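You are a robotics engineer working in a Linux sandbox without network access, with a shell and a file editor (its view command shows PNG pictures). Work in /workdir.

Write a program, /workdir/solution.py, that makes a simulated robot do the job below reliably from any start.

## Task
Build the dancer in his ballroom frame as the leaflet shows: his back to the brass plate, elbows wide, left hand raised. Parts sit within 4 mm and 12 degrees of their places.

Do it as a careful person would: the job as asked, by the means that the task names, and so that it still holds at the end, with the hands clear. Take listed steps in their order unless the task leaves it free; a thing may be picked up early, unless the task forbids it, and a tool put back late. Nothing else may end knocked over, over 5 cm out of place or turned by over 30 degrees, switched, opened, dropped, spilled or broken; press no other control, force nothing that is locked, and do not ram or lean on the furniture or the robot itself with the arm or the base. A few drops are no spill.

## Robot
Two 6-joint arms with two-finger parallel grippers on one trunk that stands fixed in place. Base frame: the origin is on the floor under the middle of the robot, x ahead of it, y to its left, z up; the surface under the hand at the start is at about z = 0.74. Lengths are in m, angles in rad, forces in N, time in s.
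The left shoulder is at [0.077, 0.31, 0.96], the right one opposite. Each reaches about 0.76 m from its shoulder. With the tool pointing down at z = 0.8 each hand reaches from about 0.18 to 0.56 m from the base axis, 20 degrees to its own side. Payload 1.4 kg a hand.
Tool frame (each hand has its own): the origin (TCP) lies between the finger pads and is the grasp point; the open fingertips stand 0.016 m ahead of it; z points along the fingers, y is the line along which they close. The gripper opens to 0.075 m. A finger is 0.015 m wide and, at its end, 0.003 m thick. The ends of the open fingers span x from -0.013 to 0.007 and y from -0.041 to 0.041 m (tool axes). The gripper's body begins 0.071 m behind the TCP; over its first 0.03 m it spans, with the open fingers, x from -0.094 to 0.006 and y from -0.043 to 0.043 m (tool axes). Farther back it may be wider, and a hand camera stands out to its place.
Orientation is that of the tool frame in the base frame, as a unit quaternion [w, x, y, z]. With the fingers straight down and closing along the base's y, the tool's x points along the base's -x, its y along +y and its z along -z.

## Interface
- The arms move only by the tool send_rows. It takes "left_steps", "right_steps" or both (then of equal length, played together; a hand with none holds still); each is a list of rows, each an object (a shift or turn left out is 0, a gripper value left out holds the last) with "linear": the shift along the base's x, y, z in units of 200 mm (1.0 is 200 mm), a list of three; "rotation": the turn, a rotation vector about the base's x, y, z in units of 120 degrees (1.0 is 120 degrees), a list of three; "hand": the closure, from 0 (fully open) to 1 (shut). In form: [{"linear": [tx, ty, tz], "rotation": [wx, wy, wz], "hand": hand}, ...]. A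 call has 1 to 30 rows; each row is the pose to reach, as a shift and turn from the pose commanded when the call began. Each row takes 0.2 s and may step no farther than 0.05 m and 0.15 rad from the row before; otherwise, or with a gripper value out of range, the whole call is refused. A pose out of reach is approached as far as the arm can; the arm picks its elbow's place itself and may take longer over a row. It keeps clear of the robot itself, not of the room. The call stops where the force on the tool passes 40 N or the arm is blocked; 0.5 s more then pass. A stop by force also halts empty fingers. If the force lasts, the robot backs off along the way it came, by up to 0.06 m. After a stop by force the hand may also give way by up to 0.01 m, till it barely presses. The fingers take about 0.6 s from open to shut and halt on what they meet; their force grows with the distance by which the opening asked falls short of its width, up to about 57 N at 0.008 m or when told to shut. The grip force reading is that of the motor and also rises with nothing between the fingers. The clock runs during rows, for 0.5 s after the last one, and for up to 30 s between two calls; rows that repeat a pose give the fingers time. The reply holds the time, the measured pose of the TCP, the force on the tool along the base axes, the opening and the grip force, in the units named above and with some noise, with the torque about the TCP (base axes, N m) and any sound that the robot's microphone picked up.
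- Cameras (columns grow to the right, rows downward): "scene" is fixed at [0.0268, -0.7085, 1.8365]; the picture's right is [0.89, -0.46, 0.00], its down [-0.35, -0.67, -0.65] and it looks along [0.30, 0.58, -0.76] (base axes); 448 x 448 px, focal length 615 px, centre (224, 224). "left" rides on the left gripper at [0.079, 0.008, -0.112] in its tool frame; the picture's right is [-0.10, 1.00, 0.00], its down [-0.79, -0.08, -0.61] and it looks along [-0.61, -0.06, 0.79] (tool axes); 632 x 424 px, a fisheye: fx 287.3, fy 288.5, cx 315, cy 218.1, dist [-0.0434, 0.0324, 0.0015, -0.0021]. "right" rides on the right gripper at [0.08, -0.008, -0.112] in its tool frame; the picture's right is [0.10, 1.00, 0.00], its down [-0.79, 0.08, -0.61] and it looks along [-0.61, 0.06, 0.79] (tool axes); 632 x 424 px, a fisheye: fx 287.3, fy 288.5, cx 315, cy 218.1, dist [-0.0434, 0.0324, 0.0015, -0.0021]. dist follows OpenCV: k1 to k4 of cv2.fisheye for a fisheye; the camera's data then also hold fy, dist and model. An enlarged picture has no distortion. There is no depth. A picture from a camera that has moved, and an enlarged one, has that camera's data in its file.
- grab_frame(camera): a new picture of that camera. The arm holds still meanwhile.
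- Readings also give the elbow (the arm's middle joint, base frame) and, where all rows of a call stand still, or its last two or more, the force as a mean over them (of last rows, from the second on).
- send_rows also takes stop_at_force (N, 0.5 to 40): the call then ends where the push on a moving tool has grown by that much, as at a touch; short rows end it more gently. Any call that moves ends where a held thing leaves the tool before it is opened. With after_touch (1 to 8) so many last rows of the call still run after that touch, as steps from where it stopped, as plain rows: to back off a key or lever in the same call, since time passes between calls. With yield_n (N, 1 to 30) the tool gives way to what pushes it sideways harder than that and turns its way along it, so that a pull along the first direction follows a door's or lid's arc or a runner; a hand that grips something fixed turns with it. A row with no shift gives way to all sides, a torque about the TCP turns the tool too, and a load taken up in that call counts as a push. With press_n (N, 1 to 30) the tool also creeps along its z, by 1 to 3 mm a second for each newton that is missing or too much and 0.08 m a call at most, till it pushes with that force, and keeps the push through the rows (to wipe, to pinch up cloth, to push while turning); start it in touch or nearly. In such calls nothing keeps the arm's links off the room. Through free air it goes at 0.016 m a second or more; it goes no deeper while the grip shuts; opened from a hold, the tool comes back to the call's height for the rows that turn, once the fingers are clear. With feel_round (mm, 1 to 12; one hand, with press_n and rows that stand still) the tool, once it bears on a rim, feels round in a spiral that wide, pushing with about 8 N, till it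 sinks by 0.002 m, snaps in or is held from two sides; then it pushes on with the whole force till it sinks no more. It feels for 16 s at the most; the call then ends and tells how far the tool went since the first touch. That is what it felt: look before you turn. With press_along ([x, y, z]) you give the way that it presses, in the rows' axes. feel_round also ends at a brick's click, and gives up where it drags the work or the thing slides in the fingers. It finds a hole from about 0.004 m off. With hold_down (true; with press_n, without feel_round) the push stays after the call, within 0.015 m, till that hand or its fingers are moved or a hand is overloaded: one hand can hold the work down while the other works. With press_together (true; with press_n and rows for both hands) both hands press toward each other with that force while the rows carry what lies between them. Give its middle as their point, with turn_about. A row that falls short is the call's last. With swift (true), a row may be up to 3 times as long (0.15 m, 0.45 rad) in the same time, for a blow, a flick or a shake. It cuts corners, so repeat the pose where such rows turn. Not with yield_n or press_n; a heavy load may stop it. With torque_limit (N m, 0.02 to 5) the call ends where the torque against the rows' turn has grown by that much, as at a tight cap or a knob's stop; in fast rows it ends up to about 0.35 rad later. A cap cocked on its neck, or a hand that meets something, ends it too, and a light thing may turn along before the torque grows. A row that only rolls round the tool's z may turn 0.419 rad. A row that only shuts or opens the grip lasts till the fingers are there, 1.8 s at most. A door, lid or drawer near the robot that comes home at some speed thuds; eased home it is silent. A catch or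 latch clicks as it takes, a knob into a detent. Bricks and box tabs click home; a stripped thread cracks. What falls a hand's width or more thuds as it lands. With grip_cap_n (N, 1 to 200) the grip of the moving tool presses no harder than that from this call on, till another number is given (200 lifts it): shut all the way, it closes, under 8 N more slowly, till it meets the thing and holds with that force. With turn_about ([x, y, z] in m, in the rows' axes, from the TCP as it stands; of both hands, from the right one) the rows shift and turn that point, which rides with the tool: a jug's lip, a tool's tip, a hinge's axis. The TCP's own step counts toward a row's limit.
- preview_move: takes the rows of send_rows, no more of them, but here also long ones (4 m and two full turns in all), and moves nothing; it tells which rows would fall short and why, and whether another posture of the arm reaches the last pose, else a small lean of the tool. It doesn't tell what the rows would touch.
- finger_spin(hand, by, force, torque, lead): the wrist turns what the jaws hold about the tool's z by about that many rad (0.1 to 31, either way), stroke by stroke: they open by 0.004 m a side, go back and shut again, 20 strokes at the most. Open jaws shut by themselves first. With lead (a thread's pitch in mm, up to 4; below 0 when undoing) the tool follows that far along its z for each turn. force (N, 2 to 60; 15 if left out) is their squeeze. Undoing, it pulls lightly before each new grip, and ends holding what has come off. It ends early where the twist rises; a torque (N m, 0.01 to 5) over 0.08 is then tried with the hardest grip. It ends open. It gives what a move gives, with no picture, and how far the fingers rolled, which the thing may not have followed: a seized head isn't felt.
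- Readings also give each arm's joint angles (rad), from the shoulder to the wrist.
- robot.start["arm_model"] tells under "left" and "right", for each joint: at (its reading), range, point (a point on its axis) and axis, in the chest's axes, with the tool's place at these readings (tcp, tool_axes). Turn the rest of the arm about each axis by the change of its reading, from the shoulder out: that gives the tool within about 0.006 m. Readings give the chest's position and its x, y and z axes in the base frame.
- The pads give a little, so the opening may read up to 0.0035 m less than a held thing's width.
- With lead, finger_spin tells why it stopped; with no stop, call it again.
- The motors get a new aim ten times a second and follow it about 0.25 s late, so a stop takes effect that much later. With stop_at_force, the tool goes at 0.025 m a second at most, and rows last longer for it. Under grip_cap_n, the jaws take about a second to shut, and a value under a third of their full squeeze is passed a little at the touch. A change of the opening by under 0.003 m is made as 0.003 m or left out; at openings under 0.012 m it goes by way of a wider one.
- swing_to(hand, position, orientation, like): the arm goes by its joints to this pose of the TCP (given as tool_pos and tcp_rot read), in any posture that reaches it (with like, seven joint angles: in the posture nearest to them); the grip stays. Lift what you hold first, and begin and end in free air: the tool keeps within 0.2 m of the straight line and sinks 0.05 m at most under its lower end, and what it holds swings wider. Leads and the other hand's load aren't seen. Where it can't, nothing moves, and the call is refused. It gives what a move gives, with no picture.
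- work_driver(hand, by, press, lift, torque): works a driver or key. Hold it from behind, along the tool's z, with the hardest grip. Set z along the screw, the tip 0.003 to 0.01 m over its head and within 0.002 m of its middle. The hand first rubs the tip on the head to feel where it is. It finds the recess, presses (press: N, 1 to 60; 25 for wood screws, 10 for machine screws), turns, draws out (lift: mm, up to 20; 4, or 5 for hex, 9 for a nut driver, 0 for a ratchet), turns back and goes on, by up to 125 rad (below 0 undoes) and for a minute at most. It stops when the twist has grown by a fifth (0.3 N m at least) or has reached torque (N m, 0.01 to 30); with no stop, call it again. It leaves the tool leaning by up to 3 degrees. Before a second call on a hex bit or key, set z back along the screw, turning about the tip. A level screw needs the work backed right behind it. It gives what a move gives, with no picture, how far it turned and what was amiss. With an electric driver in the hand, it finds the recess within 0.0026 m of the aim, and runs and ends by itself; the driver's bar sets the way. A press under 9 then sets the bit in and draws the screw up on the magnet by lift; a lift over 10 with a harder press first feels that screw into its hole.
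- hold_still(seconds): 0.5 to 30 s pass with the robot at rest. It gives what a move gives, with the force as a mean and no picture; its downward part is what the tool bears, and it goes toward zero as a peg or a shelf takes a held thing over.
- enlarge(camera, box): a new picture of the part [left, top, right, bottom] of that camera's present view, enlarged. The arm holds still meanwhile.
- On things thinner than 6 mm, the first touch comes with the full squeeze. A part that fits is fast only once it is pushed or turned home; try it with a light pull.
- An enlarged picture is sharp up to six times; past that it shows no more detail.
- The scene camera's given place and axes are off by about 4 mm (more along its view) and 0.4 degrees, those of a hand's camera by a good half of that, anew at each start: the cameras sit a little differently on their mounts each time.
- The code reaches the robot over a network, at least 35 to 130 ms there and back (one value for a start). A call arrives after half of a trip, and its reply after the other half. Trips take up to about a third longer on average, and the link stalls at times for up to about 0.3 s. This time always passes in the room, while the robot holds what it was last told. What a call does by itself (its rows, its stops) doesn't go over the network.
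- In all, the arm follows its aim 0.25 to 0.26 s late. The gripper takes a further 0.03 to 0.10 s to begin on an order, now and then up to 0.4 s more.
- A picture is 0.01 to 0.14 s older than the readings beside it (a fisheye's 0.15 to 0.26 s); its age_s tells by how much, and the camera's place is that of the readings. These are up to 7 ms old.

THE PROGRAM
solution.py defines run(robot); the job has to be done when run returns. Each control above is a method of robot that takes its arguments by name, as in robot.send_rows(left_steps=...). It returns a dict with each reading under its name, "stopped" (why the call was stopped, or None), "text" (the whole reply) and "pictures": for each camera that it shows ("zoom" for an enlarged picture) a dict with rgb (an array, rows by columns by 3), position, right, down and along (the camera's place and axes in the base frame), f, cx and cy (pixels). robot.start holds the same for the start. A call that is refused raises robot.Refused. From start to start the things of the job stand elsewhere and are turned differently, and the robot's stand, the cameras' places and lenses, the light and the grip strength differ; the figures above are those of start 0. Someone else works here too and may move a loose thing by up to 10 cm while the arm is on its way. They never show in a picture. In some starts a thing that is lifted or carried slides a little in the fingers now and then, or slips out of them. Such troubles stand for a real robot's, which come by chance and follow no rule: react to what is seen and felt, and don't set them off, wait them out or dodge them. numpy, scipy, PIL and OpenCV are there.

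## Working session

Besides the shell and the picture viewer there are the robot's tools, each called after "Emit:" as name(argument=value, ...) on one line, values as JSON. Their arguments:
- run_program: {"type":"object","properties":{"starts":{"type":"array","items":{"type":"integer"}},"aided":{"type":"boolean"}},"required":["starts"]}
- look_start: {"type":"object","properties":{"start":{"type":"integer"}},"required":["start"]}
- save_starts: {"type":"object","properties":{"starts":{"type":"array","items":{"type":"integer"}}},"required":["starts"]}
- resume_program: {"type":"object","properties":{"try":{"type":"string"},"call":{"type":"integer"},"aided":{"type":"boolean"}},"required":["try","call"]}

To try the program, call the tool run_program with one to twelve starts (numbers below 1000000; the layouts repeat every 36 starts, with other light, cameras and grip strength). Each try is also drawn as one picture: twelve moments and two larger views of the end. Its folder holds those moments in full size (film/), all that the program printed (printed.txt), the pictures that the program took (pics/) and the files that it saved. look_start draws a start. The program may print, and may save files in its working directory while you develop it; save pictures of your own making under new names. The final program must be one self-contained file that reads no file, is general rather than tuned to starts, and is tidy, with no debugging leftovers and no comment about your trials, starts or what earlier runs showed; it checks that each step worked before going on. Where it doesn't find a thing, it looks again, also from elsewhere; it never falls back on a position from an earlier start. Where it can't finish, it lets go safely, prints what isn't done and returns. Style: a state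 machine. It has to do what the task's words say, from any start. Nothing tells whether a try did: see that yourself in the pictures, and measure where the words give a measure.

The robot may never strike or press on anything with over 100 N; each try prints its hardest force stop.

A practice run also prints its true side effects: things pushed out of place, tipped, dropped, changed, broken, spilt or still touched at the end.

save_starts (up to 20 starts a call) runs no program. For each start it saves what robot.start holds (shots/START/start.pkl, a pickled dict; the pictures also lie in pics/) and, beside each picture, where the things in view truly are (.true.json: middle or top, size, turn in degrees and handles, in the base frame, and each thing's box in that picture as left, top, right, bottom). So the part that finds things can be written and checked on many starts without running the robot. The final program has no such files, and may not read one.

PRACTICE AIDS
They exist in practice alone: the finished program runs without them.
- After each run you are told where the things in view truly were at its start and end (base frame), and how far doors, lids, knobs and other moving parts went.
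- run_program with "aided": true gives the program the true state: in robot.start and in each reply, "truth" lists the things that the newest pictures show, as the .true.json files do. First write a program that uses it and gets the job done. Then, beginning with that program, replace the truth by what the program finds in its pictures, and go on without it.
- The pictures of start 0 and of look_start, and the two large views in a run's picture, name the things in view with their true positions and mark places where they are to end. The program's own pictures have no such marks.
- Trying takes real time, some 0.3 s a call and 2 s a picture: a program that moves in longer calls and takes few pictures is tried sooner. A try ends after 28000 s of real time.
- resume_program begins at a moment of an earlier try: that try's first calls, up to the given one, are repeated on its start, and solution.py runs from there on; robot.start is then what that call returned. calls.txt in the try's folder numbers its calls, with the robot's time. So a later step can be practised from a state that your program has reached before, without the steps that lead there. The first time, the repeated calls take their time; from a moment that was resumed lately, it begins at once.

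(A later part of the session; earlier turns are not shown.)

```bash
cd /workdir/dev; cat l_job.py
```

```text
from k_plan import *


# ---------------------------------------------------------------- the job

MOST_SETBACKS, MOST_GRIPS, MOST_SEARCHES, MOST_REVIEWS = 12, 12, 3, 4    # for one step; the reviews for the whole job
LIGHT_GRIP = 6    # N
TILTS = np.array([(0, 0, 0), (1, 0, 0), (-1, 0, 0), (0, 1, 0), (0, -1, 0), (0, 0, 0)]) * 1.5 * DEG


class Job:
    """A state machine. Each state does one thing, checks it, and gives the next state."""

    def __init__(self, robot):
        self.room = Room(robot)
        self.finder, self.planner = Finder(self.room), Planner(self.room)
        self.built, self.part, self.plan = {}, None, None
        self.at_peg, self.reviewed, self.reviews = False, False, 0
        self.take_up(STEPS[0])

    def run(self):
        state = self.survey
        while state:
            state = self.advance(state)

    def advance(self, state):
        try:
            return state()
        except Setback as setback:
            print(f'{self.step.name}: {setback}')
            self.setbacks += 1
            return self.recover if self.setbacks <= MOST_SETBACKS else self.finish

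    # ------------------------------------------------------------ helpers

    @property
    def arm(self):
        return self.plan.arm

    @property
    def bearer(self):
        return self.built.get(self.step.bearer, self.room.plinth)

    @property
    def seat(self):
        return self.bearer.pose @ self.plan.goal

    @property
    def depth(self):
        """How far the mouth of the hole is below the tip of the peg."""
        return self.step.length - self.off_seat()[2]

    def take_up(self, step):
        self.step, self.avoid = step, []
        self.setbacks = self.grips = self.searches = self.looks = 0

    def tool_at(self, height, aside=0, turned=(0, 0, 0)):
        """The tool's pose in which the held part is that high above its seat."""
        return self.seat @ pose(turn(turned), height * EZ + aside) @ inverse(self.part.T)

    def off_seat(self):
        """How the part is shifted and turned from its seat."""
        return twist(inverse(self.seat) @ self.part.pose)

    def has_slid(self):
        shift, angle = gap(inverse(self.part.T), self.plan.hold)
        return shift > 3.5 * MM or angle > 7 * DEG

    def take_stock(self, arm):
        before = self.room.plinth.pose
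        self.finder.take_stock(arm, [])
        shift, angle = gap(before, self.room.plinth.pose)
        if shift > 10 * MM or angle > 6 * DEG:
            raise Setback('the plinth has moved')

    def go(self, tool):
        """Takes the working hand to a pose; it looks around before it leaves the open."""
        arm, other = self.arm, self.arm.other
        crossed = (tool - other.tool)[1, 3] * BASE[arm.side][1] < 0
        if not other.held and gap(arm.tool, tool)[0] > 0.1 and (crossed or gap(other.tool, tool)[0] < 0.22):
            self.room.dismiss(other)
        self.room.travel(arm, tool, make_way=not other.held)
        self.take_stock(arm)
        arm.home_in(tool, 2.5 * MM)

    def watch(self, points, work, dislike=None):
        """Sets the other arm's camera to see the points, best from across the working arm's view."""
        room, watcher = self.room, self.arm.other
        own = unit((work[0] @ self.arm.camera)[:3, 3] - points.mean(0))
        dislike = dislike or (lambda ways: 4 * (ways @ own) ** 2 + 2 * np.abs(ways[:, 2] - 0.4))
        if room.visit(watcher, points, 0.26, dislike, work, self.part):
            self.take_stock(watcher)
        else:
            room.park(watcher)

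    def watch_part(self, work, dislike=None):
        self.watch(apply(self.part.pose, self.part.shape.skin(self.part.shape.radius / 2)[0]), work, dislike)

    def look(self, point, width):
        """Enlarged pictures of a place from each hand that faces it."""
        return [self.room.snap(arm, point, width) for arm in self.room.arms if arm.faces(point)]

    def look_at_part(self):
        return self.look(self.part.middle, 2.2 * self.part.shape.radius + 30 * MM)

    def look_at_peg(self, reach):
        """Learns how the held part stands to the figure."""
        room, part = self.room, self.part
        tip = apply(self.seat, self.step.length * EZ)
        points = np.concatenate([apply(part.pose, part.shape.hull), [tip - 0.03 * EZ]])
        middle = (points.min(0) + points.max(0)) / 2
        pictures = self.look(middle, 2 * np.linalg.norm(points - middle, axis=1).max() + 25 * MM)
        near = [thing for thing in self.built.values() if thing is self.bearer or np.linalg.norm(thing.middle - tip) < 0.08]
        room.belief.loosen(part, part.scatter(0.2 * reach, 0.05 * reach, 2 * reach, 6 * reach, self.arm.tool[:3, 1]))
        room.belief.loosen(room.plinth, room.plinth.scatter(0.1 * reach, 0, 0, reach))
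        verdict = room.observe(pictures, [part, room.plinth] + near + self.arm.fingers, reach)
        print('   peg',len(pictures),' '.join(f'{t.kind[:6]}:{v:.2f}' for t,v in verdict.items() if v is not None),'off',self.off_seat()*1000,'hold',twist(inverse(self.plan.hold)@inverse(part.T))*1000) #DBG
        if min(verdict[part] or 0, verdict[self.bearer] or 0) < 0.35:
            raise Setback('the part or its peg is not where it should be')

    def look_from_both_sides(self, points, distance):
        """Sets both cameras to see the points, from other sides than the present ones."""
        room, middle = self.room, points.mean(0)
        earlier = [unit((arm.tool @ arm.camera)[:3, 3] - middle) for arm in room.arms]
        for arm in room.arms:
            if room.visit(arm, points, distance, lambda ways: 2 * np.abs(ways[:, 2] - 0.35) + crowding(ways, earlier, 0.9), subject=self.part):
                earlier.append(unit((arm.tool @ arm.camera)[:3, 3] - middle))
                self.finder.take_stock(arm, [])

    def feel(self, aside, yaw):
        """Presses the part gently on the peg's tip; gives how deep it got."""
        for force in (1, 2):
            self.arm.press_down(self.tool_at(self.step.length - 2 * MM, aside, yaw * EZ), force, (6 + 4 * force) * MM)
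            print('   feel',aside[:2]*1000,'%.1f'%(yaw/DEG),force,(self.off_seat()-np.r_[0,0,self.step.length,0,0,0])*1000) #DBG
            if not 3.3 * MM < self.depth < ON_PEG:
                break
        return self.depth

    def threaded(self):
        """Whether the hole has found the peg; where it feels so, a look has to bear that out."""
        if self.depth >= ON_PEG:
            self.look_at_peg(4 * MM)
        return self.depth >= ON_PEG - 0.5 * MM

    def close_on(self, arm, part, hold):
        """Shuts the fingers; tells whether they met the part."""
        arm.grip(0)
        print('   width %.1f %.1f'%(self.plan.width*1000,arm.opening*1000),'miss',twist(inverse(part.pose@hold)@arm.tool)*1000) #DBG
        if not max(self.plan.width - 6 * MM, EMPTY) < arm.opening < self.plan.width + 3 * MM:
            return False
        miss = apply(inverse(arm.tool), (part.pose @ hold)[:3, 3]) * [1, 0, 1]
        arm.held = part
        self.room.assume(part, arm.tool @ pose(position=miss) @ inverse(hold), arm.hand)
        return True

    def let_go(self, arm, wider):
        arm.held = None
        arm.grip(arm.opening + 1.5 * MM + wider)
        arm.glide(backed(arm.tool, BACK_OFF), 8 * MM)

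    # ------------------------------------------------------------ states

    def survey(self):
        self.finder.survey()
        return self.seek if self.finder.missing else self.choose

    def choose(self):
        """Takes up the leaflet's next step, with the part that is easiest to bring."""
        step = next((step for step in STEPS if step.name not in self.built), None)
        self.part = self.plan = None
        if step is None:
            return self.finish if self.reviewed or self.reviews >= MOST_REVIEWS else self.review
        if step is not self.step:
            self.take_up(step)
        loose = [part for part in self.room.loose if part.kind == step.kind]
        if not loose or self.room.lost or self.finder.plinth_lost:
            return self.seek
        plans = list(filter(None, [self.planner.plan(part, step, self.bearer, self.avoid) for part in loose]))
        if not plans:
            raise Setback('no hand can take the part')
        self.plan = min(plans, key=lambda plan: plan.cost)
        self.part = self.plan.part
        return self.approach

    def decide(self):
        """Plans the part's next move from where it is now."""
        plan = self.planner.plan(self.part, self.step, self.bearer, self.avoid)
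        if plan is None:
            raise Setback('no way is known to bring the part to its peg')
        self.plan = plan
        if self.arm.held is not self.part:
            return self.approach if self.grips < MOST_GRIPS else self.finish
        return {'seat': self.carry, 'table': self.put_down, 'air': self.offer}[plan.way]

    def approach(self):
        """Brings the open hand before the part, and looks at it closely."""
        room, arm, part = self.room, self.arm, self.part
        tool = part.pose @ self.plan.hold
        room.withdraw(arm)
        arm.grip(self.plan.opening)
        self.go(backed(tool, BACK_OFF))
        if not room.holder(part):
            self.watch_part([tool, backed(tool, BACK_OFF), shifted(tool, LIFT * EZ)])
        if not self.finder.examine(part, self.look_at_part(), variants(part.kind)):
            self.part = part if room.holder(part) else room.remove(part)
            raise Setback('the part is not where it was')
        shift, angle = gap(tool, part.pose @ self.plan.hold)
        if shift < 6 * MM and angle < 10 * DEG:
            return self.take
        self.grips += 0.5
        return self.decide

    def take(self):
        """Closes the fingers on the part, and frees it from the table or from the other hand."""
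        room, arm, part, plan = self.room, self.arm, self.part, self.plan
        giver = room.holder(part)
        self.grips += 1
        arm.home_in(backed(part.pose @ plan.hold, 16 * MM), 2 * MM)
        room.observe(self.look_at_part(), [part] + arm.fingers, 3 * MM)
        arm.home_in(backed(part.pose @ plan.hold, 16 * MM), 2 * MM)
        arm.glide(part.pose @ plan.hold, 4 * MM, free=False)
        if not self.close_on(arm, part, plan.hold):
            self.avoid.append((arm, plan.hold))
            self.let_go(arm, max(plan.opening - arm.opening, 6 * MM))
            raise Setback('the fingers missed the part')
        if giver:
            self.let_go(giver, 8 * MM)
        else:
            arm.glide(shifted(arm.tool, LIFT * EZ), 5 * MM)
        return self.gauge

    def gauge(self):
        """Measures how the part sits in the fingers."""
        part = self.part
        if not self.arm.other.faces(part.middle):
            self.watch_part([self.arm.tool])
        pictures = self.look_at_part()
        seen = self.finder.examine(part, pictures, variants(part.kind))
        if seen and part.kind in ROUND and hole_turn(part.shape, part.pose, pictures) is None:
            self.watch_part([self.arm.tool], lambda ways: 6 * (0.8 - np.abs(ways @ part.pose[:3, 2])).clip(0))
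            seen = self.finder.examine(part, self.look_at_part(), variants(part.kind))
        if not seen:
            raise Setback('the part is not to be seen in the fingers')
        return self.decide

    def put_down(self):
        """Sets the part on a free place of the table."""
        room, arm, part = self.room, self.arm, self.part
        self.go(shifted(self.plan.goal, LIFT * EZ) @ inverse(part.T))
        room.belief.loosen(part, part.scatter(*GRIP_PLAY, arm.tool[:3, 1]))
        room.observe(self.look_at_part(), [part] + arm.fingers, 4 * MM)
        arm.glide(shifted(self.plan.goal, 4 * MM * EZ) @ inverse(part.T))
        arm.glide(shifted(self.plan.goal, -2 * MM * EZ) @ inverse(part.T), 2 * MM, free=False)
        print('   down',twist(inverse(self.plan.goal)@part.pose)*1000) #DBG
        room.assume(part, self.plan.goal, room.mat_near(part.middle))
        self.let_go(arm, 11 * MM)
        return self.decide if part.kind == self.step.kind and self.step.name not in self.built else self.choose

    def offer(self):
        """Holds the part out for the other hand."""
        self.room.dismiss(self.arm.other)
        self.go(self.plan.goal @ inverse(self.part.T))
        return self.decide

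    def carry(self):
        """Brings the part above its peg."""
        step, plan = self.step, self.plan
        if plan.goal[2, 2] < 0:
            plan.goal, plan.hold = plan.goal @ RING_FLIP, RING_FLIP @ plan.hold
            self.room.assume(self.part, self.part.pose @ RING_FLIP, self.arm.hand)
        self.go(self.tool_at(step.length + STAND_OFF))
        work = [self.tool_at(step.length + h) for h in (3 * MM, STAND_OFF)] + [backed(self.tool_at(plan.release), d) for d in (0, BACK_OFF)]
        self.watch(apply(self.seat, np.concatenate([ring(square(0.006), step.length + h) for h in (-0.006, 0.002, 0.008)])), work)
        self.look_at_peg(6 * MM)
        return self.gauge if self.has_slid() else self.align

    def align(self):
        """Brings the hole just above the peg's tip, till a look no longer tells anything new."""
        self.at_peg = True
        for height in (9 * MM, 3.5 * MM, 3.5 * MM, 3.5 * MM):
            self.arm.glide(self.tool_at(self.step.length + height), 5 * MM)
            before = self.off_seat()
            print('   glided',before*1000) #DBG
            self.look_at_peg(3 * MM)
            news = self.off_seat() - before
            if height < 5 * MM and np.linalg.norm(news[:3]) < 0.7 * MM and np.linalg.norm(news[3:]) < 2 * DEG:
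                break
        return self.thread

    def thread(self):
        """Lowers the hole over the peg's tip. Where the part lands on the tip, it feels around for the hole;
        where the tip enters but the square doesn't, it turns the part a little each way."""
        arm, length = self.arm, self.step.length
        for radius, turns in ((2 * MM, 3), (3.2 * MM, 8), (1.5 * MM, 8)):
            arm.home_in(self.tool_at(length + 3.5 * MM), 1.2 * MM, 3 * MM)
            arm.glide(self.tool_at(length - 6.5 * MM), 1.5 * MM, free=False)
            print('   tap',(self.off_seat()-np.r_[0,0,self.step.length,0,0,0])*1000) #DBG
            if self.threaded():
                return self.lower
            places, depths = np.append([np.zeros(3)], ring(oval(radius, radius, count=9 if radius > 2 * MM else 6), 0), 0), []
            for aside in places:
                depths.append(self.feel(aside, 0))
                if depths[-1] > min(min(depths) + 1.4 * MM, 3 * MM):
                    break
            for yaw in np.outer((1, -1), np.arange(1, turns + 1)).ravel() * 1.5 * DEG:
                if self.threaded():
                    return self.lower
                self.feel(places[np.argmax(depths)], yaw)
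            if self.threaded():
                return self.lower
            arm.glide(self.tool_at(length + 3.5 * MM), 3 * MM)
            self.look_at_peg(4 * MM)
        self.avoid.append((arm, self.plan.hold))
        raise Setback('the hole does not find the peg')

    def lower(self):
        """Guides the part down its peg in a light grip, in which it can set itself straight, and lets go.
        Where the part sticks, it is pressed and rocked."""
        room, arm, part, plan = self.room, self.arm, self.part, self.plan
        off = self.off_seat()
        if np.linalg.norm(off[:2]) > 3.5 * MM:
            raise Setback('the part went beside its peg')
        part.put(self.seat @ untwist(off * [0, 0, 1, 1, 1, 0]), arm.hand)
        arm.grip(0, LIGHT_GRIP)
        print('   light %.1f %.1f'%(arm.opening*1000,arm.robot.last[arm.side+'_gripper_force'])) #DBG
        for tilt in TILTS:
            while (height := self.off_seat()[2]) > plan.release + 1 * MM:
                aim = max(height - 18 * MM, plan.release - 4 * MM)
                arm.glide(self.tool_at(aim), 4 * MM, free=False)
                print('   lowered',self.off_seat()*1000) #DBG
                if self.off_seat()[2] > (height + max(aim, 0)) / 2:
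                    break
            if (height := self.off_seat()[2]) < plan.release + 1.5 * MM:
                break
            arm.press_down(self.tool_at(height, turned=tilt), 2.5, height - plan.release + 8 * MM)
            print('   pressed',self.off_seat()*1000) #DBG
        arm.glide(self.tool_at(max(self.off_seat()[2] - 1 * MM, 0)), 4 * MM, free=False)
        plan.hold = inverse(part.T)
        room.assume(part, self.seat, room.plinth)
        self.let_go(arm, 6 * MM)
        return self.verify

    def verify(self):
        """Checks that the part sits on its seat; if in doubt, it looks again from elsewhere."""
        room, part = self.room, self.part
        room.belief.loosen(room.plinth, room.plinth.scatter(1.5 * MM, 0, 0, 0.02))
        figure, reach = [room.plinth] + list(self.built.values()), self.step.length * bool(self.looks)
        room.assume(part, self.seat, room.plinth)
        if not any(arm.faces(part.middle) for arm in room.arms):
            self.look_from_both_sides(apply(self.seat, part.shape.skin(part.shape.radius / 2)[0]), 0.22)
        pictures = self.look(part.middle + reach / 2 * EZ, 2.2 * part.shape.radius + reach + 45 * MM)
        room.observe(pictures, figure, 5 * MM)
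        seen = self.finder.examine(part, pictures, [pose(position=height * EZ) for height in np.arange(0, max(reach, 9 * MM), 4 * MM)])
        off = self.off_seat()
        on_peg = seen and np.linalg.norm(off[:2]) < 3 * MM and np.linalg.norm(off[3:]) < 10 * DEG
        print('   verify',seen,off*1000) #DBG
        if on_peg and abs(off[2]) < 3 * MM:
            part.put(shifted(self.seat, off[2] * EZ), room.plinth)
            room.belief.restart(part, part.scatter(*SEAT_PLAY))
            room.observe(pictures, figure + [part], 2 * MM)
            print('   seated',self.off_seat()*1000,'on plinth',twist(part.T)*1000) #DBG
            self.built[self.step.name], self.at_peg, self.reviewed = part, False, False
            return self.choose
        self.looks += 1
        if on_peg and off[2] > 0 and self.looks > 1:
            return self.press if self.grips < MOST_GRIPS else self.finish
        if self.looks % 3:
            self.look_from_both_sides(apply(self.seat, part.shape.skin(part.shape.radius / 2)[0]), 0.22)
            return self.verify
        self.part, self.at_peg = room.remove(part), False
        raise Setback('the part does not sit on its seat')

    def press(self):
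        """Takes hold again of a part that has stuck on its peg."""
        arm, part, plan = self.arm, self.part, self.plan
        self.grips += 3
        self.room.withdraw(arm)
        arm.grip(plan.width + 8 * MM)
        tool = part.pose @ plan.hold
        self.go(backed(tool, BACK_OFF))
        self.watch_part([tool, backed(tool, BACK_OFF)])
        for distance in (16 * MM, 0):
            self.room.observe(self.look_at_part(), [part, self.bearer] + arm.fingers, 4 * MM)
            arm.home_in(backed(part.pose @ plan.hold, distance), 1.5 * MM, 4 * MM)
        if not self.close_on(arm, part, plan.hold):
            self.let_go(arm, max(plan.width + 6 * MM - arm.opening, 0))
            raise Setback('the fingers missed the part')
        self.look_at_peg(4 * MM)
        return self.lower

    def review(self):
        """Looks the figure over, and takes up again the steps whose parts have come off."""
        room = self.room
        self.reviews += 1
        figure = [room.plinth] + list(self.built.values())
        points = np.concatenate([apply(thing.pose, thing.shape.hull[::6]) for thing in figure[-10:]])
        self.look_from_both_sides(points, 0.3)
        middle = (points.min(0) + points.max(0)) / 2
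        verdict = room.observe(self.look(middle, 2 * np.linalg.norm(points - middle, axis=1).max() + 0.04), figure, 5 * MM, 100)
        print('   review',' '.join(f'{t.kind[:12]}:{v:.2f}' for t,v in verdict.items() if v is not None)) #DBG
        self.reviewed = True
        for step in reversed(STEPS):
            part = self.built.get(step.name)
            if part and (verdict[part] or 1) < 0.25 and not any(later.name in self.built and later.locks(step) for later in STEPS):
                print(f'the {step.name} has come off')
                room.remove(self.built.pop(step.name))
        return self.choose

    def recover(self):
        """Frees the hands after a setback, and finds out what they still hold."""
        room = self.room
        if room.plinth is None:
            return self.survey if self.finder.missing == KIT else self.choose
        for arm in room.arms:
            if arm.held and arm.opening < EMPTY:
                part, arm.held = arm.held, None
                if self.at_peg:
                    room.assume(part, self.seat, room.plinth)
                else:
                    self.part = room.remove(part)
            elif arm.held and self.at_peg:
                arm.grip(0)
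                arm.glide(shifted(arm.tool, max(self.depth + STAND_OFF / 2, 0) * EZ), 3 * MM, free=False)
                self.at_peg = False
        holder = self.part and room.holder(self.part)
        for arm in room.arms:
            room.withdraw(arm)
            if arm is not holder and not self.at_peg:
                room.dismiss(arm)
        if self.at_peg:
            return self.verify
        if holder:
            self.finder.look_at_plinth(holder.other)
            self.plan.arm = holder
            return self.gauge if self.setbacks % 3 and not self.finder.plinth_lost else self.set_aside
        return self.review if self.built and self.setbacks % 4 == 0 else self.choose

    def set_aside(self):
        """Puts the part down, to begin its step afresh."""
        self.plan = self.planner.leave(self.part) or self.plan
        return self.put_down if self.plan.way == 'table' else self.gauge

    def seek(self):
        """Looks for what has gone astray: first around where it was last, then all over the table."""
        room, finder = self.room, self.finder
        places = [apply(inverse(room.table.T), place)[:2] for place in room.lost] + [np.zeros(2)] * finder.plinth_lost
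        for place in places:
            if finder.missing or finder.plinth_lost:
                finder.comb(place - 0.14, place + 0.14)
        if finder.missing or finder.plinth_lost:
            self.searches += 1
            finder.comb(*WHOLE_AREA)
        room.lost = []
        return self.choose if self.searches < MOST_SEARCHES or not (finder.missing or finder.plinth_lost) else self.finish

    def finish(self):
        """Leaves the hands empty and clear, and tells what isn't done."""
        room = self.room
        for arm in room.arms * 2:
            try:
                if arm.held and arm.opening > EMPTY and (plan := self.planner.leave(arm.held)):
                    self.part, self.plan = arm.held, plan
                    self.put_down()
                room.dismiss(arm)
            except Setback as setback:
                print(f'while clearing the hands: {setback}')
        undone = [step.name for step in STEPS if step.name not in self.built]
        print('Not done: ' + ', '.join(undone) if undone else 'The dancer is built.')
```

```bash
cd /workdir/dev; cat k_plan.py
```

```text
from j_find import *


# ---------------------------------------------------------------- the leaflet's steps

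RING_FLIP = pose(about(0, np.pi), 11 * MM * EZ)    # a waist ring is the same either way up


class Step:
    """One part goes down on a peg. Its seat (mm, degrees) is given in the axes of the thing that bears the peg."""

    def __init__(self, name, kind, bearer, seat, yaw, peg_length, turns=1):
        self.name, self.kind, self.bearer, self.length = name, kind, bearer, peg_length * MM
        self.seat = pose(about(2, yaw * DEG), np.multiply(seat, MM))
        self.seats = self.seat @ pose(about(2, np.arange(turns) * 2 * np.pi / turns))
        if kind == 'waist ring':
            self.seats = np.concatenate([self.seats, self.seats @ RING_FLIP])

    def locks(self, step):
        """Whether this step's part keeps that of another step from coming off."""
        apart = self.seat[:3, 3] - step.seat[:3, 3]
        return self.bearer == step.name or (self.bearer == step.bearer and apart[2] > 0 and abs(apart[0]) < 20 * MM)


STEPS = [
    *[Step(f'{side} {kind}', kind, 'plinth', (x, -7.5, z), 0, 164 - z, turns)
      for kind, z, turns in (('shoe', 17, 1), ('shin', 30.7, 4), ('thigh', 90.1, 4)) for side, x in (('left', -16.65), ('right', 16.65))],
    Step('pelvis', 'pelvis', 'plinth', (0, -7.5, 149.5), 0, 14.5, 2),
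    Step('lower waist ring', 'waist ring', 'pelvis', (0, 0, 30), 0, 44, 2),
    Step('upper waist ring', 'waist ring', 'pelvis', (0, 0, 40.9), 0, 33.1, 2),
    Step('chest', 'chest', 'pelvis', (0, 0, 51.4), 0, 22.6),
    Step('left scapula', 'left scapula', 'chest', (-30.7, 0, 42), 0, 23.9),
    Step('right scapula', 'right scapula', 'chest', (30.7, 0, 42), 0, 23.9),
    Step('left upper arm', 'upper arm', 'chest', (-30.7, 0, 49.8), 165, 16.1),
    Step('right upper arm', 'upper arm', 'chest', (30.7, 0, 49.8), 15, 16.1),
    Step('raised forearm', 'raised forearm', 'left upper arm', (55.5, 0, 8.9), 0, 8.4),
    Step('level forearm', 'level forearm', 'right upper arm', (55.5, 0, 8.9), 90, 8.4),
    Step('raised hand', 'raised hand', 'raised forearm', (11.4, 0, 50), 0, 8.9),
    Step('level hand', 'level hand', 'level forearm', (47.45, 0, 0), 0, 8.4),
    Step('neck ring', 'neck ring', 'chest', (0, 0, 67.8), 0, 26, 4),
    Step('head', 'head', 'chest', (0, 0, 78.9), 0, 14.9),
]


# ---------------------------------------------------------------- grips

def around(axis=EZ, start=EX, angles=range(0, 180, 15)):
    """Lines across an axis, at these angles (degrees) from a start."""
    axes = frame(axis, start)
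    return [np.cos(angle * DEG) * axes[:, 0] + np.sin(angle * DEG) * axes[:, 1] for angle in angles]


ROLLED, SWUNG = around(EX, EY, (0, 15, 30, 45, 68, 90, 112, 135, 150, 165)), around(EZ, EY, range(-45, 46, 15))
# Where each part may be pinched: a point (mm), the lines along which the fingers close, and a cost.
PINCHES = {
    'shoe': [((0, 3, 6.5), [EX], 0), ((0, 14, 6), [EX], 0.1), ((0, 12.85, 5), [EY], 1.5), ((0, 8, 7), [EZ], 1)],
    'shin': [((0, 0, 33), around(), 0.1), ((0, 0, 44), around(), 0)],
    'thigh': [((0, 0, 34), around(), 0.2), ((0, 0, 46), around(), 0)],
    'pelvis': [((0, 0, 15), [EY], 0), ((0, 0, 13), [EX], 0.8), ((0, 0, 48), [EX, EY], 0.2), ((0, 0, 62), [EX, EY], 0.4)],
    'waist ring': [((0, 0, 5.5), [EY], 0), ((0, 0, 5.5), [EX], 0.5), ((14, 0, 5.5), [EZ], 0.5), ((-14, 0, 5.5), [EZ], 0.5)],
    'chest': [((0, 0, 29), [EY], 0), ((0, 0, 50), [EY], 0.5), ((0, 0, 80), [EX, EY], 0.3), ((0, 0, 86), [EX, EY], 0.4),
              ((0, 0, 11), [EX], 2), *[((x * 30.7, 0, 59), around(angles=(15 * x, 90 + 15 * x)), 1.5) for x in (-1, 1)],
              *[((x, y, 21), [EZ], 1.5) for x in (-22, 22) for y in (-8, 8)]],
    'upper arm': [((0, 0, 9), SWUNG, 0.4), ((19, 0, 9), ROLLED, 0)],
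    'raised forearm': [((1.5, 0, 12), around(), 0.3), ((4.2, 0, 24), around((1, 0, 4)), 0), ((7.5, 0, 37), around((1, 0, 3.5)), 0.3)],
    'level forearm': [((0, 0, 4.5), SWUNG, 0.4), ((22, 0, 0), ROLLED, 0)],
    'raised hand': [((0, 0, 7), around(angles=range(-30, 31, 15)), 0.1), ((0, 0, 20), [EX], 0.3), ((0, 0, 27), [EY], 0.6)],
    'level hand': [((0, 0, 5), SWUNG, 0.3), ((20, 0, 1.6), [EY], 0), ((26, 0, 3), [EY], 0.3), ((32, 0, 1.6), [EZ], 1.2), ((0, 0, 4.5), [EZ], 0.5)],
    'neck ring': [((0, 0, 5.5), around(), 0), ((0, 0, 7.5), around(), 0.3), ((0, 0, 5.5), [EZ], 1)],
    'head': [((0, -0.6, 26), around(), 0)],
}
for _side, _kind in ((-1, 'left scapula'), (1, 'right scapula')):
    PINCHES[_kind] = [((0, -14, 3.9), [EX], 0), ((0, -2, 3.9), [EX], 0), ((0, -8, 3.9), [EY], 0.1), ((0, -12, 3.9), [EZ], 0.5),
                      ((-15 * _side, -24.4, -14), [EY], 0.8), ((-17 * _side, -24.4, 1), [EY], 0.8)]
# Where on the pads (tool axes, mm) the pinched point may lie, and a cost.
PADS = [((0, 0, 3), 0), ((0, 0, 8), 0.15), ((0, 0, 11.5), 0.5), ((3.5, 0, 11), 0.7), ((-3.5, 0, 11), 0.7)]


def backed(tools, distance):
    return shifted(tools, -distance * tools[..., :3, 2])


class Grips:
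    """Ways to hold a part: the tool's poses in the part's axes, with the widths between the pads, and costs."""

    def __init__(self, poses, widths, costs):
        self.poses, self.widths, self.costs = poses, widths, costs
        self.openings = np.minimum(widths + 13 * MM, WIDEST)

    def plus(self, hold, width):
        return Grips(np.concatenate([self.poses, hold[None]]), np.append(self.widths, width), np.append(self.costs, 0))


def pinch(shape, centre, line, pads):
    """The tool's poses, widths and costs for one pinch. Slanted faces cost more."""
    points, normals, _ = shape.skin(1.2 * MM)
    along = (points - centre) @ line
    near = np.linalg.norm(points - centre - along[:, None] * line, axis=1) < 3 * MM
    near &= np.abs(along) < (36 * MM if np.abs(along[near]).min() > 4.5 * MM else 5 * MM)
    ends = along[near].min(), along[near].max()
    slant = max(np.arccos(min(abs(unit(normals[near & (np.abs(along - end) < 2 * MM)].sum(0)) @ line), 1)) for end in ends)
    points = points[(along > ends[0] - 3 * MM) & (along < ends[1] + 3 * MM)]
    across = frame(line, EZ if abs(line[2]) < 0.9 else EX)[:, [1, 2, 0]] @ about(1, np.arange(24) * 15 * DEG)
    rotations = np.concatenate([across, across @ about(2, np.pi)])
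    for pad, cost in pads:
        for T in pose(rotations, centre - rotations @ pad * MM):
            x, y, z = apply(inverse(T), points).T / MM
            y = y[(np.abs(x) < 6.4) & (np.abs(z - 3) < 10.4)] * MM
            yield shifted(T, T[:3, 1] * (y.min() + y.max()) / 2), np.ptp(y), cost + min(slant / (20 * DEG), 1.2) ** 2


@functools.cache
def grips(kind):
    shape = SHAPES[kind]
    found = [(T, width, cost + more) for centre, lines, cost in PINCHES[kind] for line in lines
             for T, width, more in pinch(shape, np.multiply(centre, MM), line, PADS[:3] if len(lines) > 7 else PADS)]
    poses, widths, costs = map(np.array, zip(*found))
    alone = Space([(shape, np.eye(4))])
    clear = np.min([alone.hand_clear(backed(poses, d), widths + 5 * MM, 3 * MM) for d in (0, 0.01, 0.02)], 0)
    keep = (clear > 0.5 * MM) & (widths < WIDEST - 5 * MM)
    return Grips(poses[keep], widths[keep], costs[keep])


def resting(kind, up):
    """The rotations in which a part may be put down, to be taken anew; among them the one nearest to its present up."""
    limb = [EZ, -EZ, EY, -EY]
    ups = {'left scapula': [-EZ, (0.7, 0, 0.7), (0, -0.7, 0.7), EY], 'right scapula': [-EZ, (-0.7, 0, 0.7), (0, -0.7, 0.7), EY],
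           'level hand': [(0.25, 0, 1), EY, -EY], 'raised hand': [EZ, EX, -EX], 'chest': [EZ, EY, -EY], 'upper arm': limb,
           'level forearm': limb, 'waist ring': [EZ, -EZ], 'neck ring': [EZ, -EZ], 'shoe': [EZ, EX, -EX]}.get(kind, [EZ])
    steady = rests(SHAPES[kind])
    return np.swapaxes(frame(steady[np.unique((np.array(ups + [up]) @ steady.T).argmax(1))], [0.8, 0.5, 0.33]), 1, 2)


# ---------------------------------------------------------------- planning how a part gets to its seat

STAND_OFF, BACK_OFF, LIFT = 30 * MM, 40 * MM, 25 * MM
ON_PEG, THREADED = 5 * MM, 9 * MM    # depths from which a hole has surely found its peg, and from which the fingers may let go
REGRIP_COST, DETOUR_COST = 4.0, 14.0    # of one more grip, and of a way on that isn't known yet


def penalty(margin, least, enough):
    """A cost that rises as a margin shrinks, and is endless below the least."""
    return np.where(margin > least, 2 * ((enough - margin) / (enough - least)).clip(0) ** 2, np.inf)


def varied(poses, costs, count):
    """The numbers of cheap poses that differ from each other."""
    costs, chosen = costs.copy(), []
    while len(chosen) < count and np.isfinite(costs.min()):
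        chosen.append(costs.argmin())
        shift, angle = gap(poses, poses[chosen[-1]])
        costs += (1 - shift / 0.015 - angle / 0.7).clip(0) * 2
        costs[chosen[-1]] = np.inf
    return chosen


class Plan:
    """The next move of a part: which arm holds it how, and where it goes.
    way 'seat': the goal is a seat in the bearer's axes, and the fingers let go at the release height above it.
    way 'table' or 'air': the goal is a pose in the room, in which the part is taken anew."""

    def __init__(self, cost, part, arm, table, grip, way, goal, release=0.0):
        self.cost, self.part, self.arm, self.way, self.goal, self.release = cost, part, arm, way, goal, release
        self.hold, self.width, self.opening = table.poses[grip], table.widths[grip], table.openings[grip]


class Planner:
    """Finds grips with which a part can be taken and set on its peg, if need be by way of the table or of the other hand."""

    def __init__(self, room):
        self.room = room

    def reach(self, arm, tools):
        """The cost of tool poses for the joints."""
        return penalty(slack(arm.hand.joints(tools, rough=True)), 0.05, 0.25)

    def at_rest(self, arm, space, tools, openings, costs):
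        """The costs of taking or leaving a part with these tool poses."""
        ways = [tools, backed(tools, BACK_OFF / 2), backed(tools, BACK_OFF), shifted(tools, LIFT * EZ)]
        costs = costs + np.max([self.reach(arm, way) for way in ways], 0)
        clear = np.full(len(tools), FAR)
        for way in ways[:4 if space.balls is None else 3]:
            k = np.flatnonzero(np.isfinite(costs) & (clear > 1 * MM))
            if len(k):
                clear[k] = np.min([clear[k], space.hand_clear(way[k], openings[k], 8 * MM), space.arm_clear(arm.side, way[k])], 0)
        return costs + penalty(clear, 1.5 * MM, 7 * MM)

    def at_seat(self, arm, space, step, seat, table, costs):
        """The costs of setting a part on its peg with each grip, and how high above its seat each would let go."""
        def tools_at(height, k):
            return shifted(seat, height * EZ) @ table.poses[k]

        alive, best, release = np.flatnonzero(np.isfinite(costs)), np.full(len(costs), np.inf), np.zeros(len(costs))
        clear, strain = np.full(len(costs), 8 * MM), np.zeros(len(costs))
        least = max(step.length - THREADED, 1.5 * MM)
        for height in [step.length + STAND_OFF, step.length + 8 * MM, step.length, *np.linspace(least, 1.5 * MM, int(least / 0.012) + 2)]:
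            strain[alive] = np.maximum(strain[alive], self.reach(arm, tools_at(height, alive)))
            alive = alive[np.isfinite(strain[alive]) & (clear[alive] > 1 * MM)]
            if not len(alive):
                break
            tools, widths = tools_at(height, alive), table.widths[alive]
            clear[alive] = np.min([clear[alive], space.hand_clear(tools, widths, 8 * MM), space.arm_clear(arm.side, tools)], 0)
            if height <= least:
                free = np.min([clear[alive]] + [space.hand_clear(backed(tools, d), widths + 7 * MM, 8 * MM)
                                                for d in (0, 0.012, 0.025, BACK_OFF)], 0)
                cost = penalty(free, 1 * MM, 6 * MM) + np.maximum(strain[alive], self.reach(arm, backed(tools, BACK_OFF))) \
                    + height / 0.025 + (height / 0.04) ** 2
                better = cost < best[alive]
                best[alive[better]], release[alive[better]] = cost[better], height
        return costs + best, release

    def taking(self, arm, part, table):
        """The cost for an arm to come to hold the part with each grip."""
        room, holder = self.room, self.room.holder(part)
        if arm is holder:
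            return np.append(np.full(len(table.poses) - 1, np.inf), 0)
        leaving = [item for d in (0, BACK_OFF / 2) for item in hand_outline(backed(holder.tool, d), holder.opening + 8 * MM)] if holder else []
        space = room.space(arm if holder else None, without=[part], extra=leaving)
        return self.at_rest(arm, space, part.pose @ table.poses, table.openings, table.costs + 2 * bool(holder))

    def plan(self, part, step, bearer, avoid=()):
        """The cheapest plan for a part, or None. avoid: arms and grips that didn't work."""
        room, table, holder = self.room, grips(part.kind), self.room.holder(part)
        space = room.space(without=[part])
        if holder:
            table = table.plus(inverse(part.T), holder.opening + 1 * MM)
        taking = np.array([self.taking(arm, part, table) for arm in room.arms])
        if not np.isfinite(taking.min()):
            return None
        dislike = np.zeros_like(taking)
        for arm, hold in avoid:
            shift, angle = gap(table.poses, hold)
            dislike[room.arms.index(arm)] += 2 * ((shift < 12 * MM) & (angle < 25 * DEG))

        def seating(wanted):
            found = np.array([[self.at_seat(arm, space, step, bearer.pose @ seat, table, costs) for seat in step.seats]
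                              for arm, costs in zip(room.arms, np.where(wanted, dislike, np.inf))])
            return found[:, :, 0].min(1), found[:, :, 0].argmin(1), found[:, :, 1]

        direct, which, release = seating(taking < taking.min() + REGRIP_COST)
        side, grip = np.unravel_index((taking + direct).argmin(), direct.shape)
        plans = [Plan(taking[side, grip] + direct[side, grip], part, room.arms[side], table, grip, 'seat',
                      step.seats[which[side, grip]], release[side, which[side, grip], grip])]
        if plans[0].cost > taking.min() + REGRIP_COST + 1:
            onward = np.minimum(seating(True)[0], DETOUR_COST) + dislike + table.costs + REGRIP_COST
            plans += self.by_air(part, space, table, taking + dislike, onward) + self.by_table(part, space, table, taking + dislike, onward)
        best = min(plans, key=lambda plan: plan.cost)
        return best if np.isfinite(best.cost) else None

    def leave(self, part):
        """A plan to put a held part down anywhere, or None."""
        holder = self.room.holder(part)
        table = grips(part.kind).plus(inverse(part.T), holder.opening + 1 * MM)
        taking = np.full((2, len(table.poses)), np.inf)
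        taking[self.room.arms.index(holder), -1] = 0
        return next(iter(self.by_table(part, self.room.space(without=[part]), table, taking, np.zeros_like(taking))), None)

    def by_air(self, part, space, table, taking, onward):
        """Plans in which the other hand takes the part over."""
        pairs = []
        for side in (0, 1):
            lasts = np.array(varied(table.poses, onward[1 - side], 120))
            for first in varied(table.poses, taking[side], 10):
                giver = Space([item for d, more in ((0, 0), (0, 8 * MM), (BACK_OFF / 2, 8 * MM))
                               for item in hand_outline(backed(table.poses[first], d), table.widths[first] + more)])
                clear = np.min([giver.hand_clear(backed(table.poses[lasts], d), table.openings[lasts], 9 * MM) for d in (0, 0.02)], 0)
                costs = taking[side, first] + onward[1 - side, lasts] + penalty(clear, 3 * MM, 8 * MM)
                pairs += [(costs[k], side, first, lasts[k]) for k in np.argsort(costs)[:3] if np.isfinite(costs[k])]
        for cost, side, first, last in sorted(pairs)[:12]:
            meeting = self.meeting(self.room.arms[side], space, table.poses[[first, last]], table.openings[last])
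            if meeting is not None:
                return [Plan(cost, part, self.room.arms[side], table, first, 'air', meeting)]
        return []

    def meeting(self, giver, space, holds, opening):
        """A pose for a part in which two hands can hold it at once, or None."""
        room, count = self.room, 20000
        arms = giver, giver.other
        places = pose(Rotation.random(count, room.random).as_matrix(), room.random.uniform((0.26, -0.2, 0.84), (0.45, 0.25, 1.12), (count, 3)))
        costs = 4 * places[:, 2, 3] + sum(self.reach(arm, backed(places @ hold, d)) for arm, hold in zip(arms, holds) for d in (0, BACK_OFF))
        for k in np.argsort(costs)[:min(150, np.isfinite(costs).sum())]:
            tools = places[k] @ holds
            ways = [np.stack([tool, backed(tool, BACK_OFF)]) for tool in tools]
            if all(min(space.hand_clear(way, opening).min(), space.arm_clear(arm.side, way, ball_centres(other.side, other.hand.joints(tool))).min())
                   > 18 * MM for arm, other, way, tool in zip(arms, arms[::-1], ways, tools[::-1])):
                return places[k]
        return None

    def places(self, part, space):
        """Poses in which a part might be put down on free places of the table."""
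        room, shape = self.room, part.shape
        spots = flat_poses(room.table.T, np.arange(-0.12, 0.25, 0.015), np.arange(-0.45, 0.46, 0.015))[:, :3, 3]
        spots[:, 2] = space.ground(spots)
        points = space.bundles.reshape(-1, 3)
        points = points[(points[:, 2] > TABLE_HEIGHT + MAT_HEIGHT + 0.5 * MM) & (points[:, 2] < 1.1)]
        low = points[:, 2] < TABLE_HEIGHT + 0.05
        free = np.min([cKDTree(points[low, :2]).query(spots[:, :2])[0], cKDTree(points[~low, :2]).query(spots[:, :2])[0] - 0.035,
                       np.abs(space.off_mats(spots)) + 0.012], 0) - shape.radius
        chosen = []
        for want in ((0.3, 0.02), (0.4, 0.0), (0.33, -0.14), (0.4, 0.2), (0.38, 0.36), (0.3, 0.3)):
            merit = np.minimum(free, 0.05) - 0.25 * np.linalg.norm(spots[:, :2] - want, axis=1)
            merit[free < 0.015] = -np.inf
            if np.isfinite(merit.max()):
                chosen.append(merit.argmax())
                free[np.linalg.norm(spots - spots[chosen[-1]], axis=1) < 0.03] = 0
        rotations = (about(2, np.arange(12) * 30 * DEG) @ resting(part.kind, part.pose[2, :3])[:, None]).reshape(-1, 3, 3)
        offsets = -rotations @ shape.middle
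        offsets[:, 2] = -(rotations[:, 2] @ shape.hull.T).min(1)
        return pose(rotations, spots[chosen][:, None] + offsets).reshape(-1, 4, 4)

    def by_table(self, part, space, table, taking, onward):
        """Plans in which the part is put down first. The costs of a place are guessed low, and checked once it looks best."""
        arms, places, checked = self.room.arms, self.places(part, space), set()
        costs = np.full((2, len(places), len(table.poses)), np.inf, np.float32)
        useful = np.flatnonzero((taking.min(0) < taking.min() + 6) | (onward.min(0) < onward.min() + 6))
        for p, place in enumerate(places):
            k = useful[table.poses[useful, :3, 2] @ place[2, :3] < -0.3]
            k = k[apply(place @ table.poses[k], PALM.hull)[..., 2].min(1) > space.ground(place[:3, 3]) + 5 * MM]
            for side, arm in enumerate(arms):
                costs[side, p, k] = self.reach(arm, place @ table.poses[k])
        for _ in range(80 if len(places) else 0):
            total = taking[:, None] + costs + (costs + onward[:, None]).min((0, 2))[:, None]
            side, p, grip = np.unravel_index(total.argmin(), total.shape)
            if not np.isfinite(total.min()):
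                break
            if p in checked:
                return [Plan(total.min(), part, arms[side], table, grip, 'table', places[p])]
            checked.add(p)
            for side, arm in enumerate(arms):
                costs[side, p] = self.at_rest(arm, space, places[p] @ table.poses, table.openings, np.where(np.isfinite(costs[side, p]), 0, np.inf))
        return []
```

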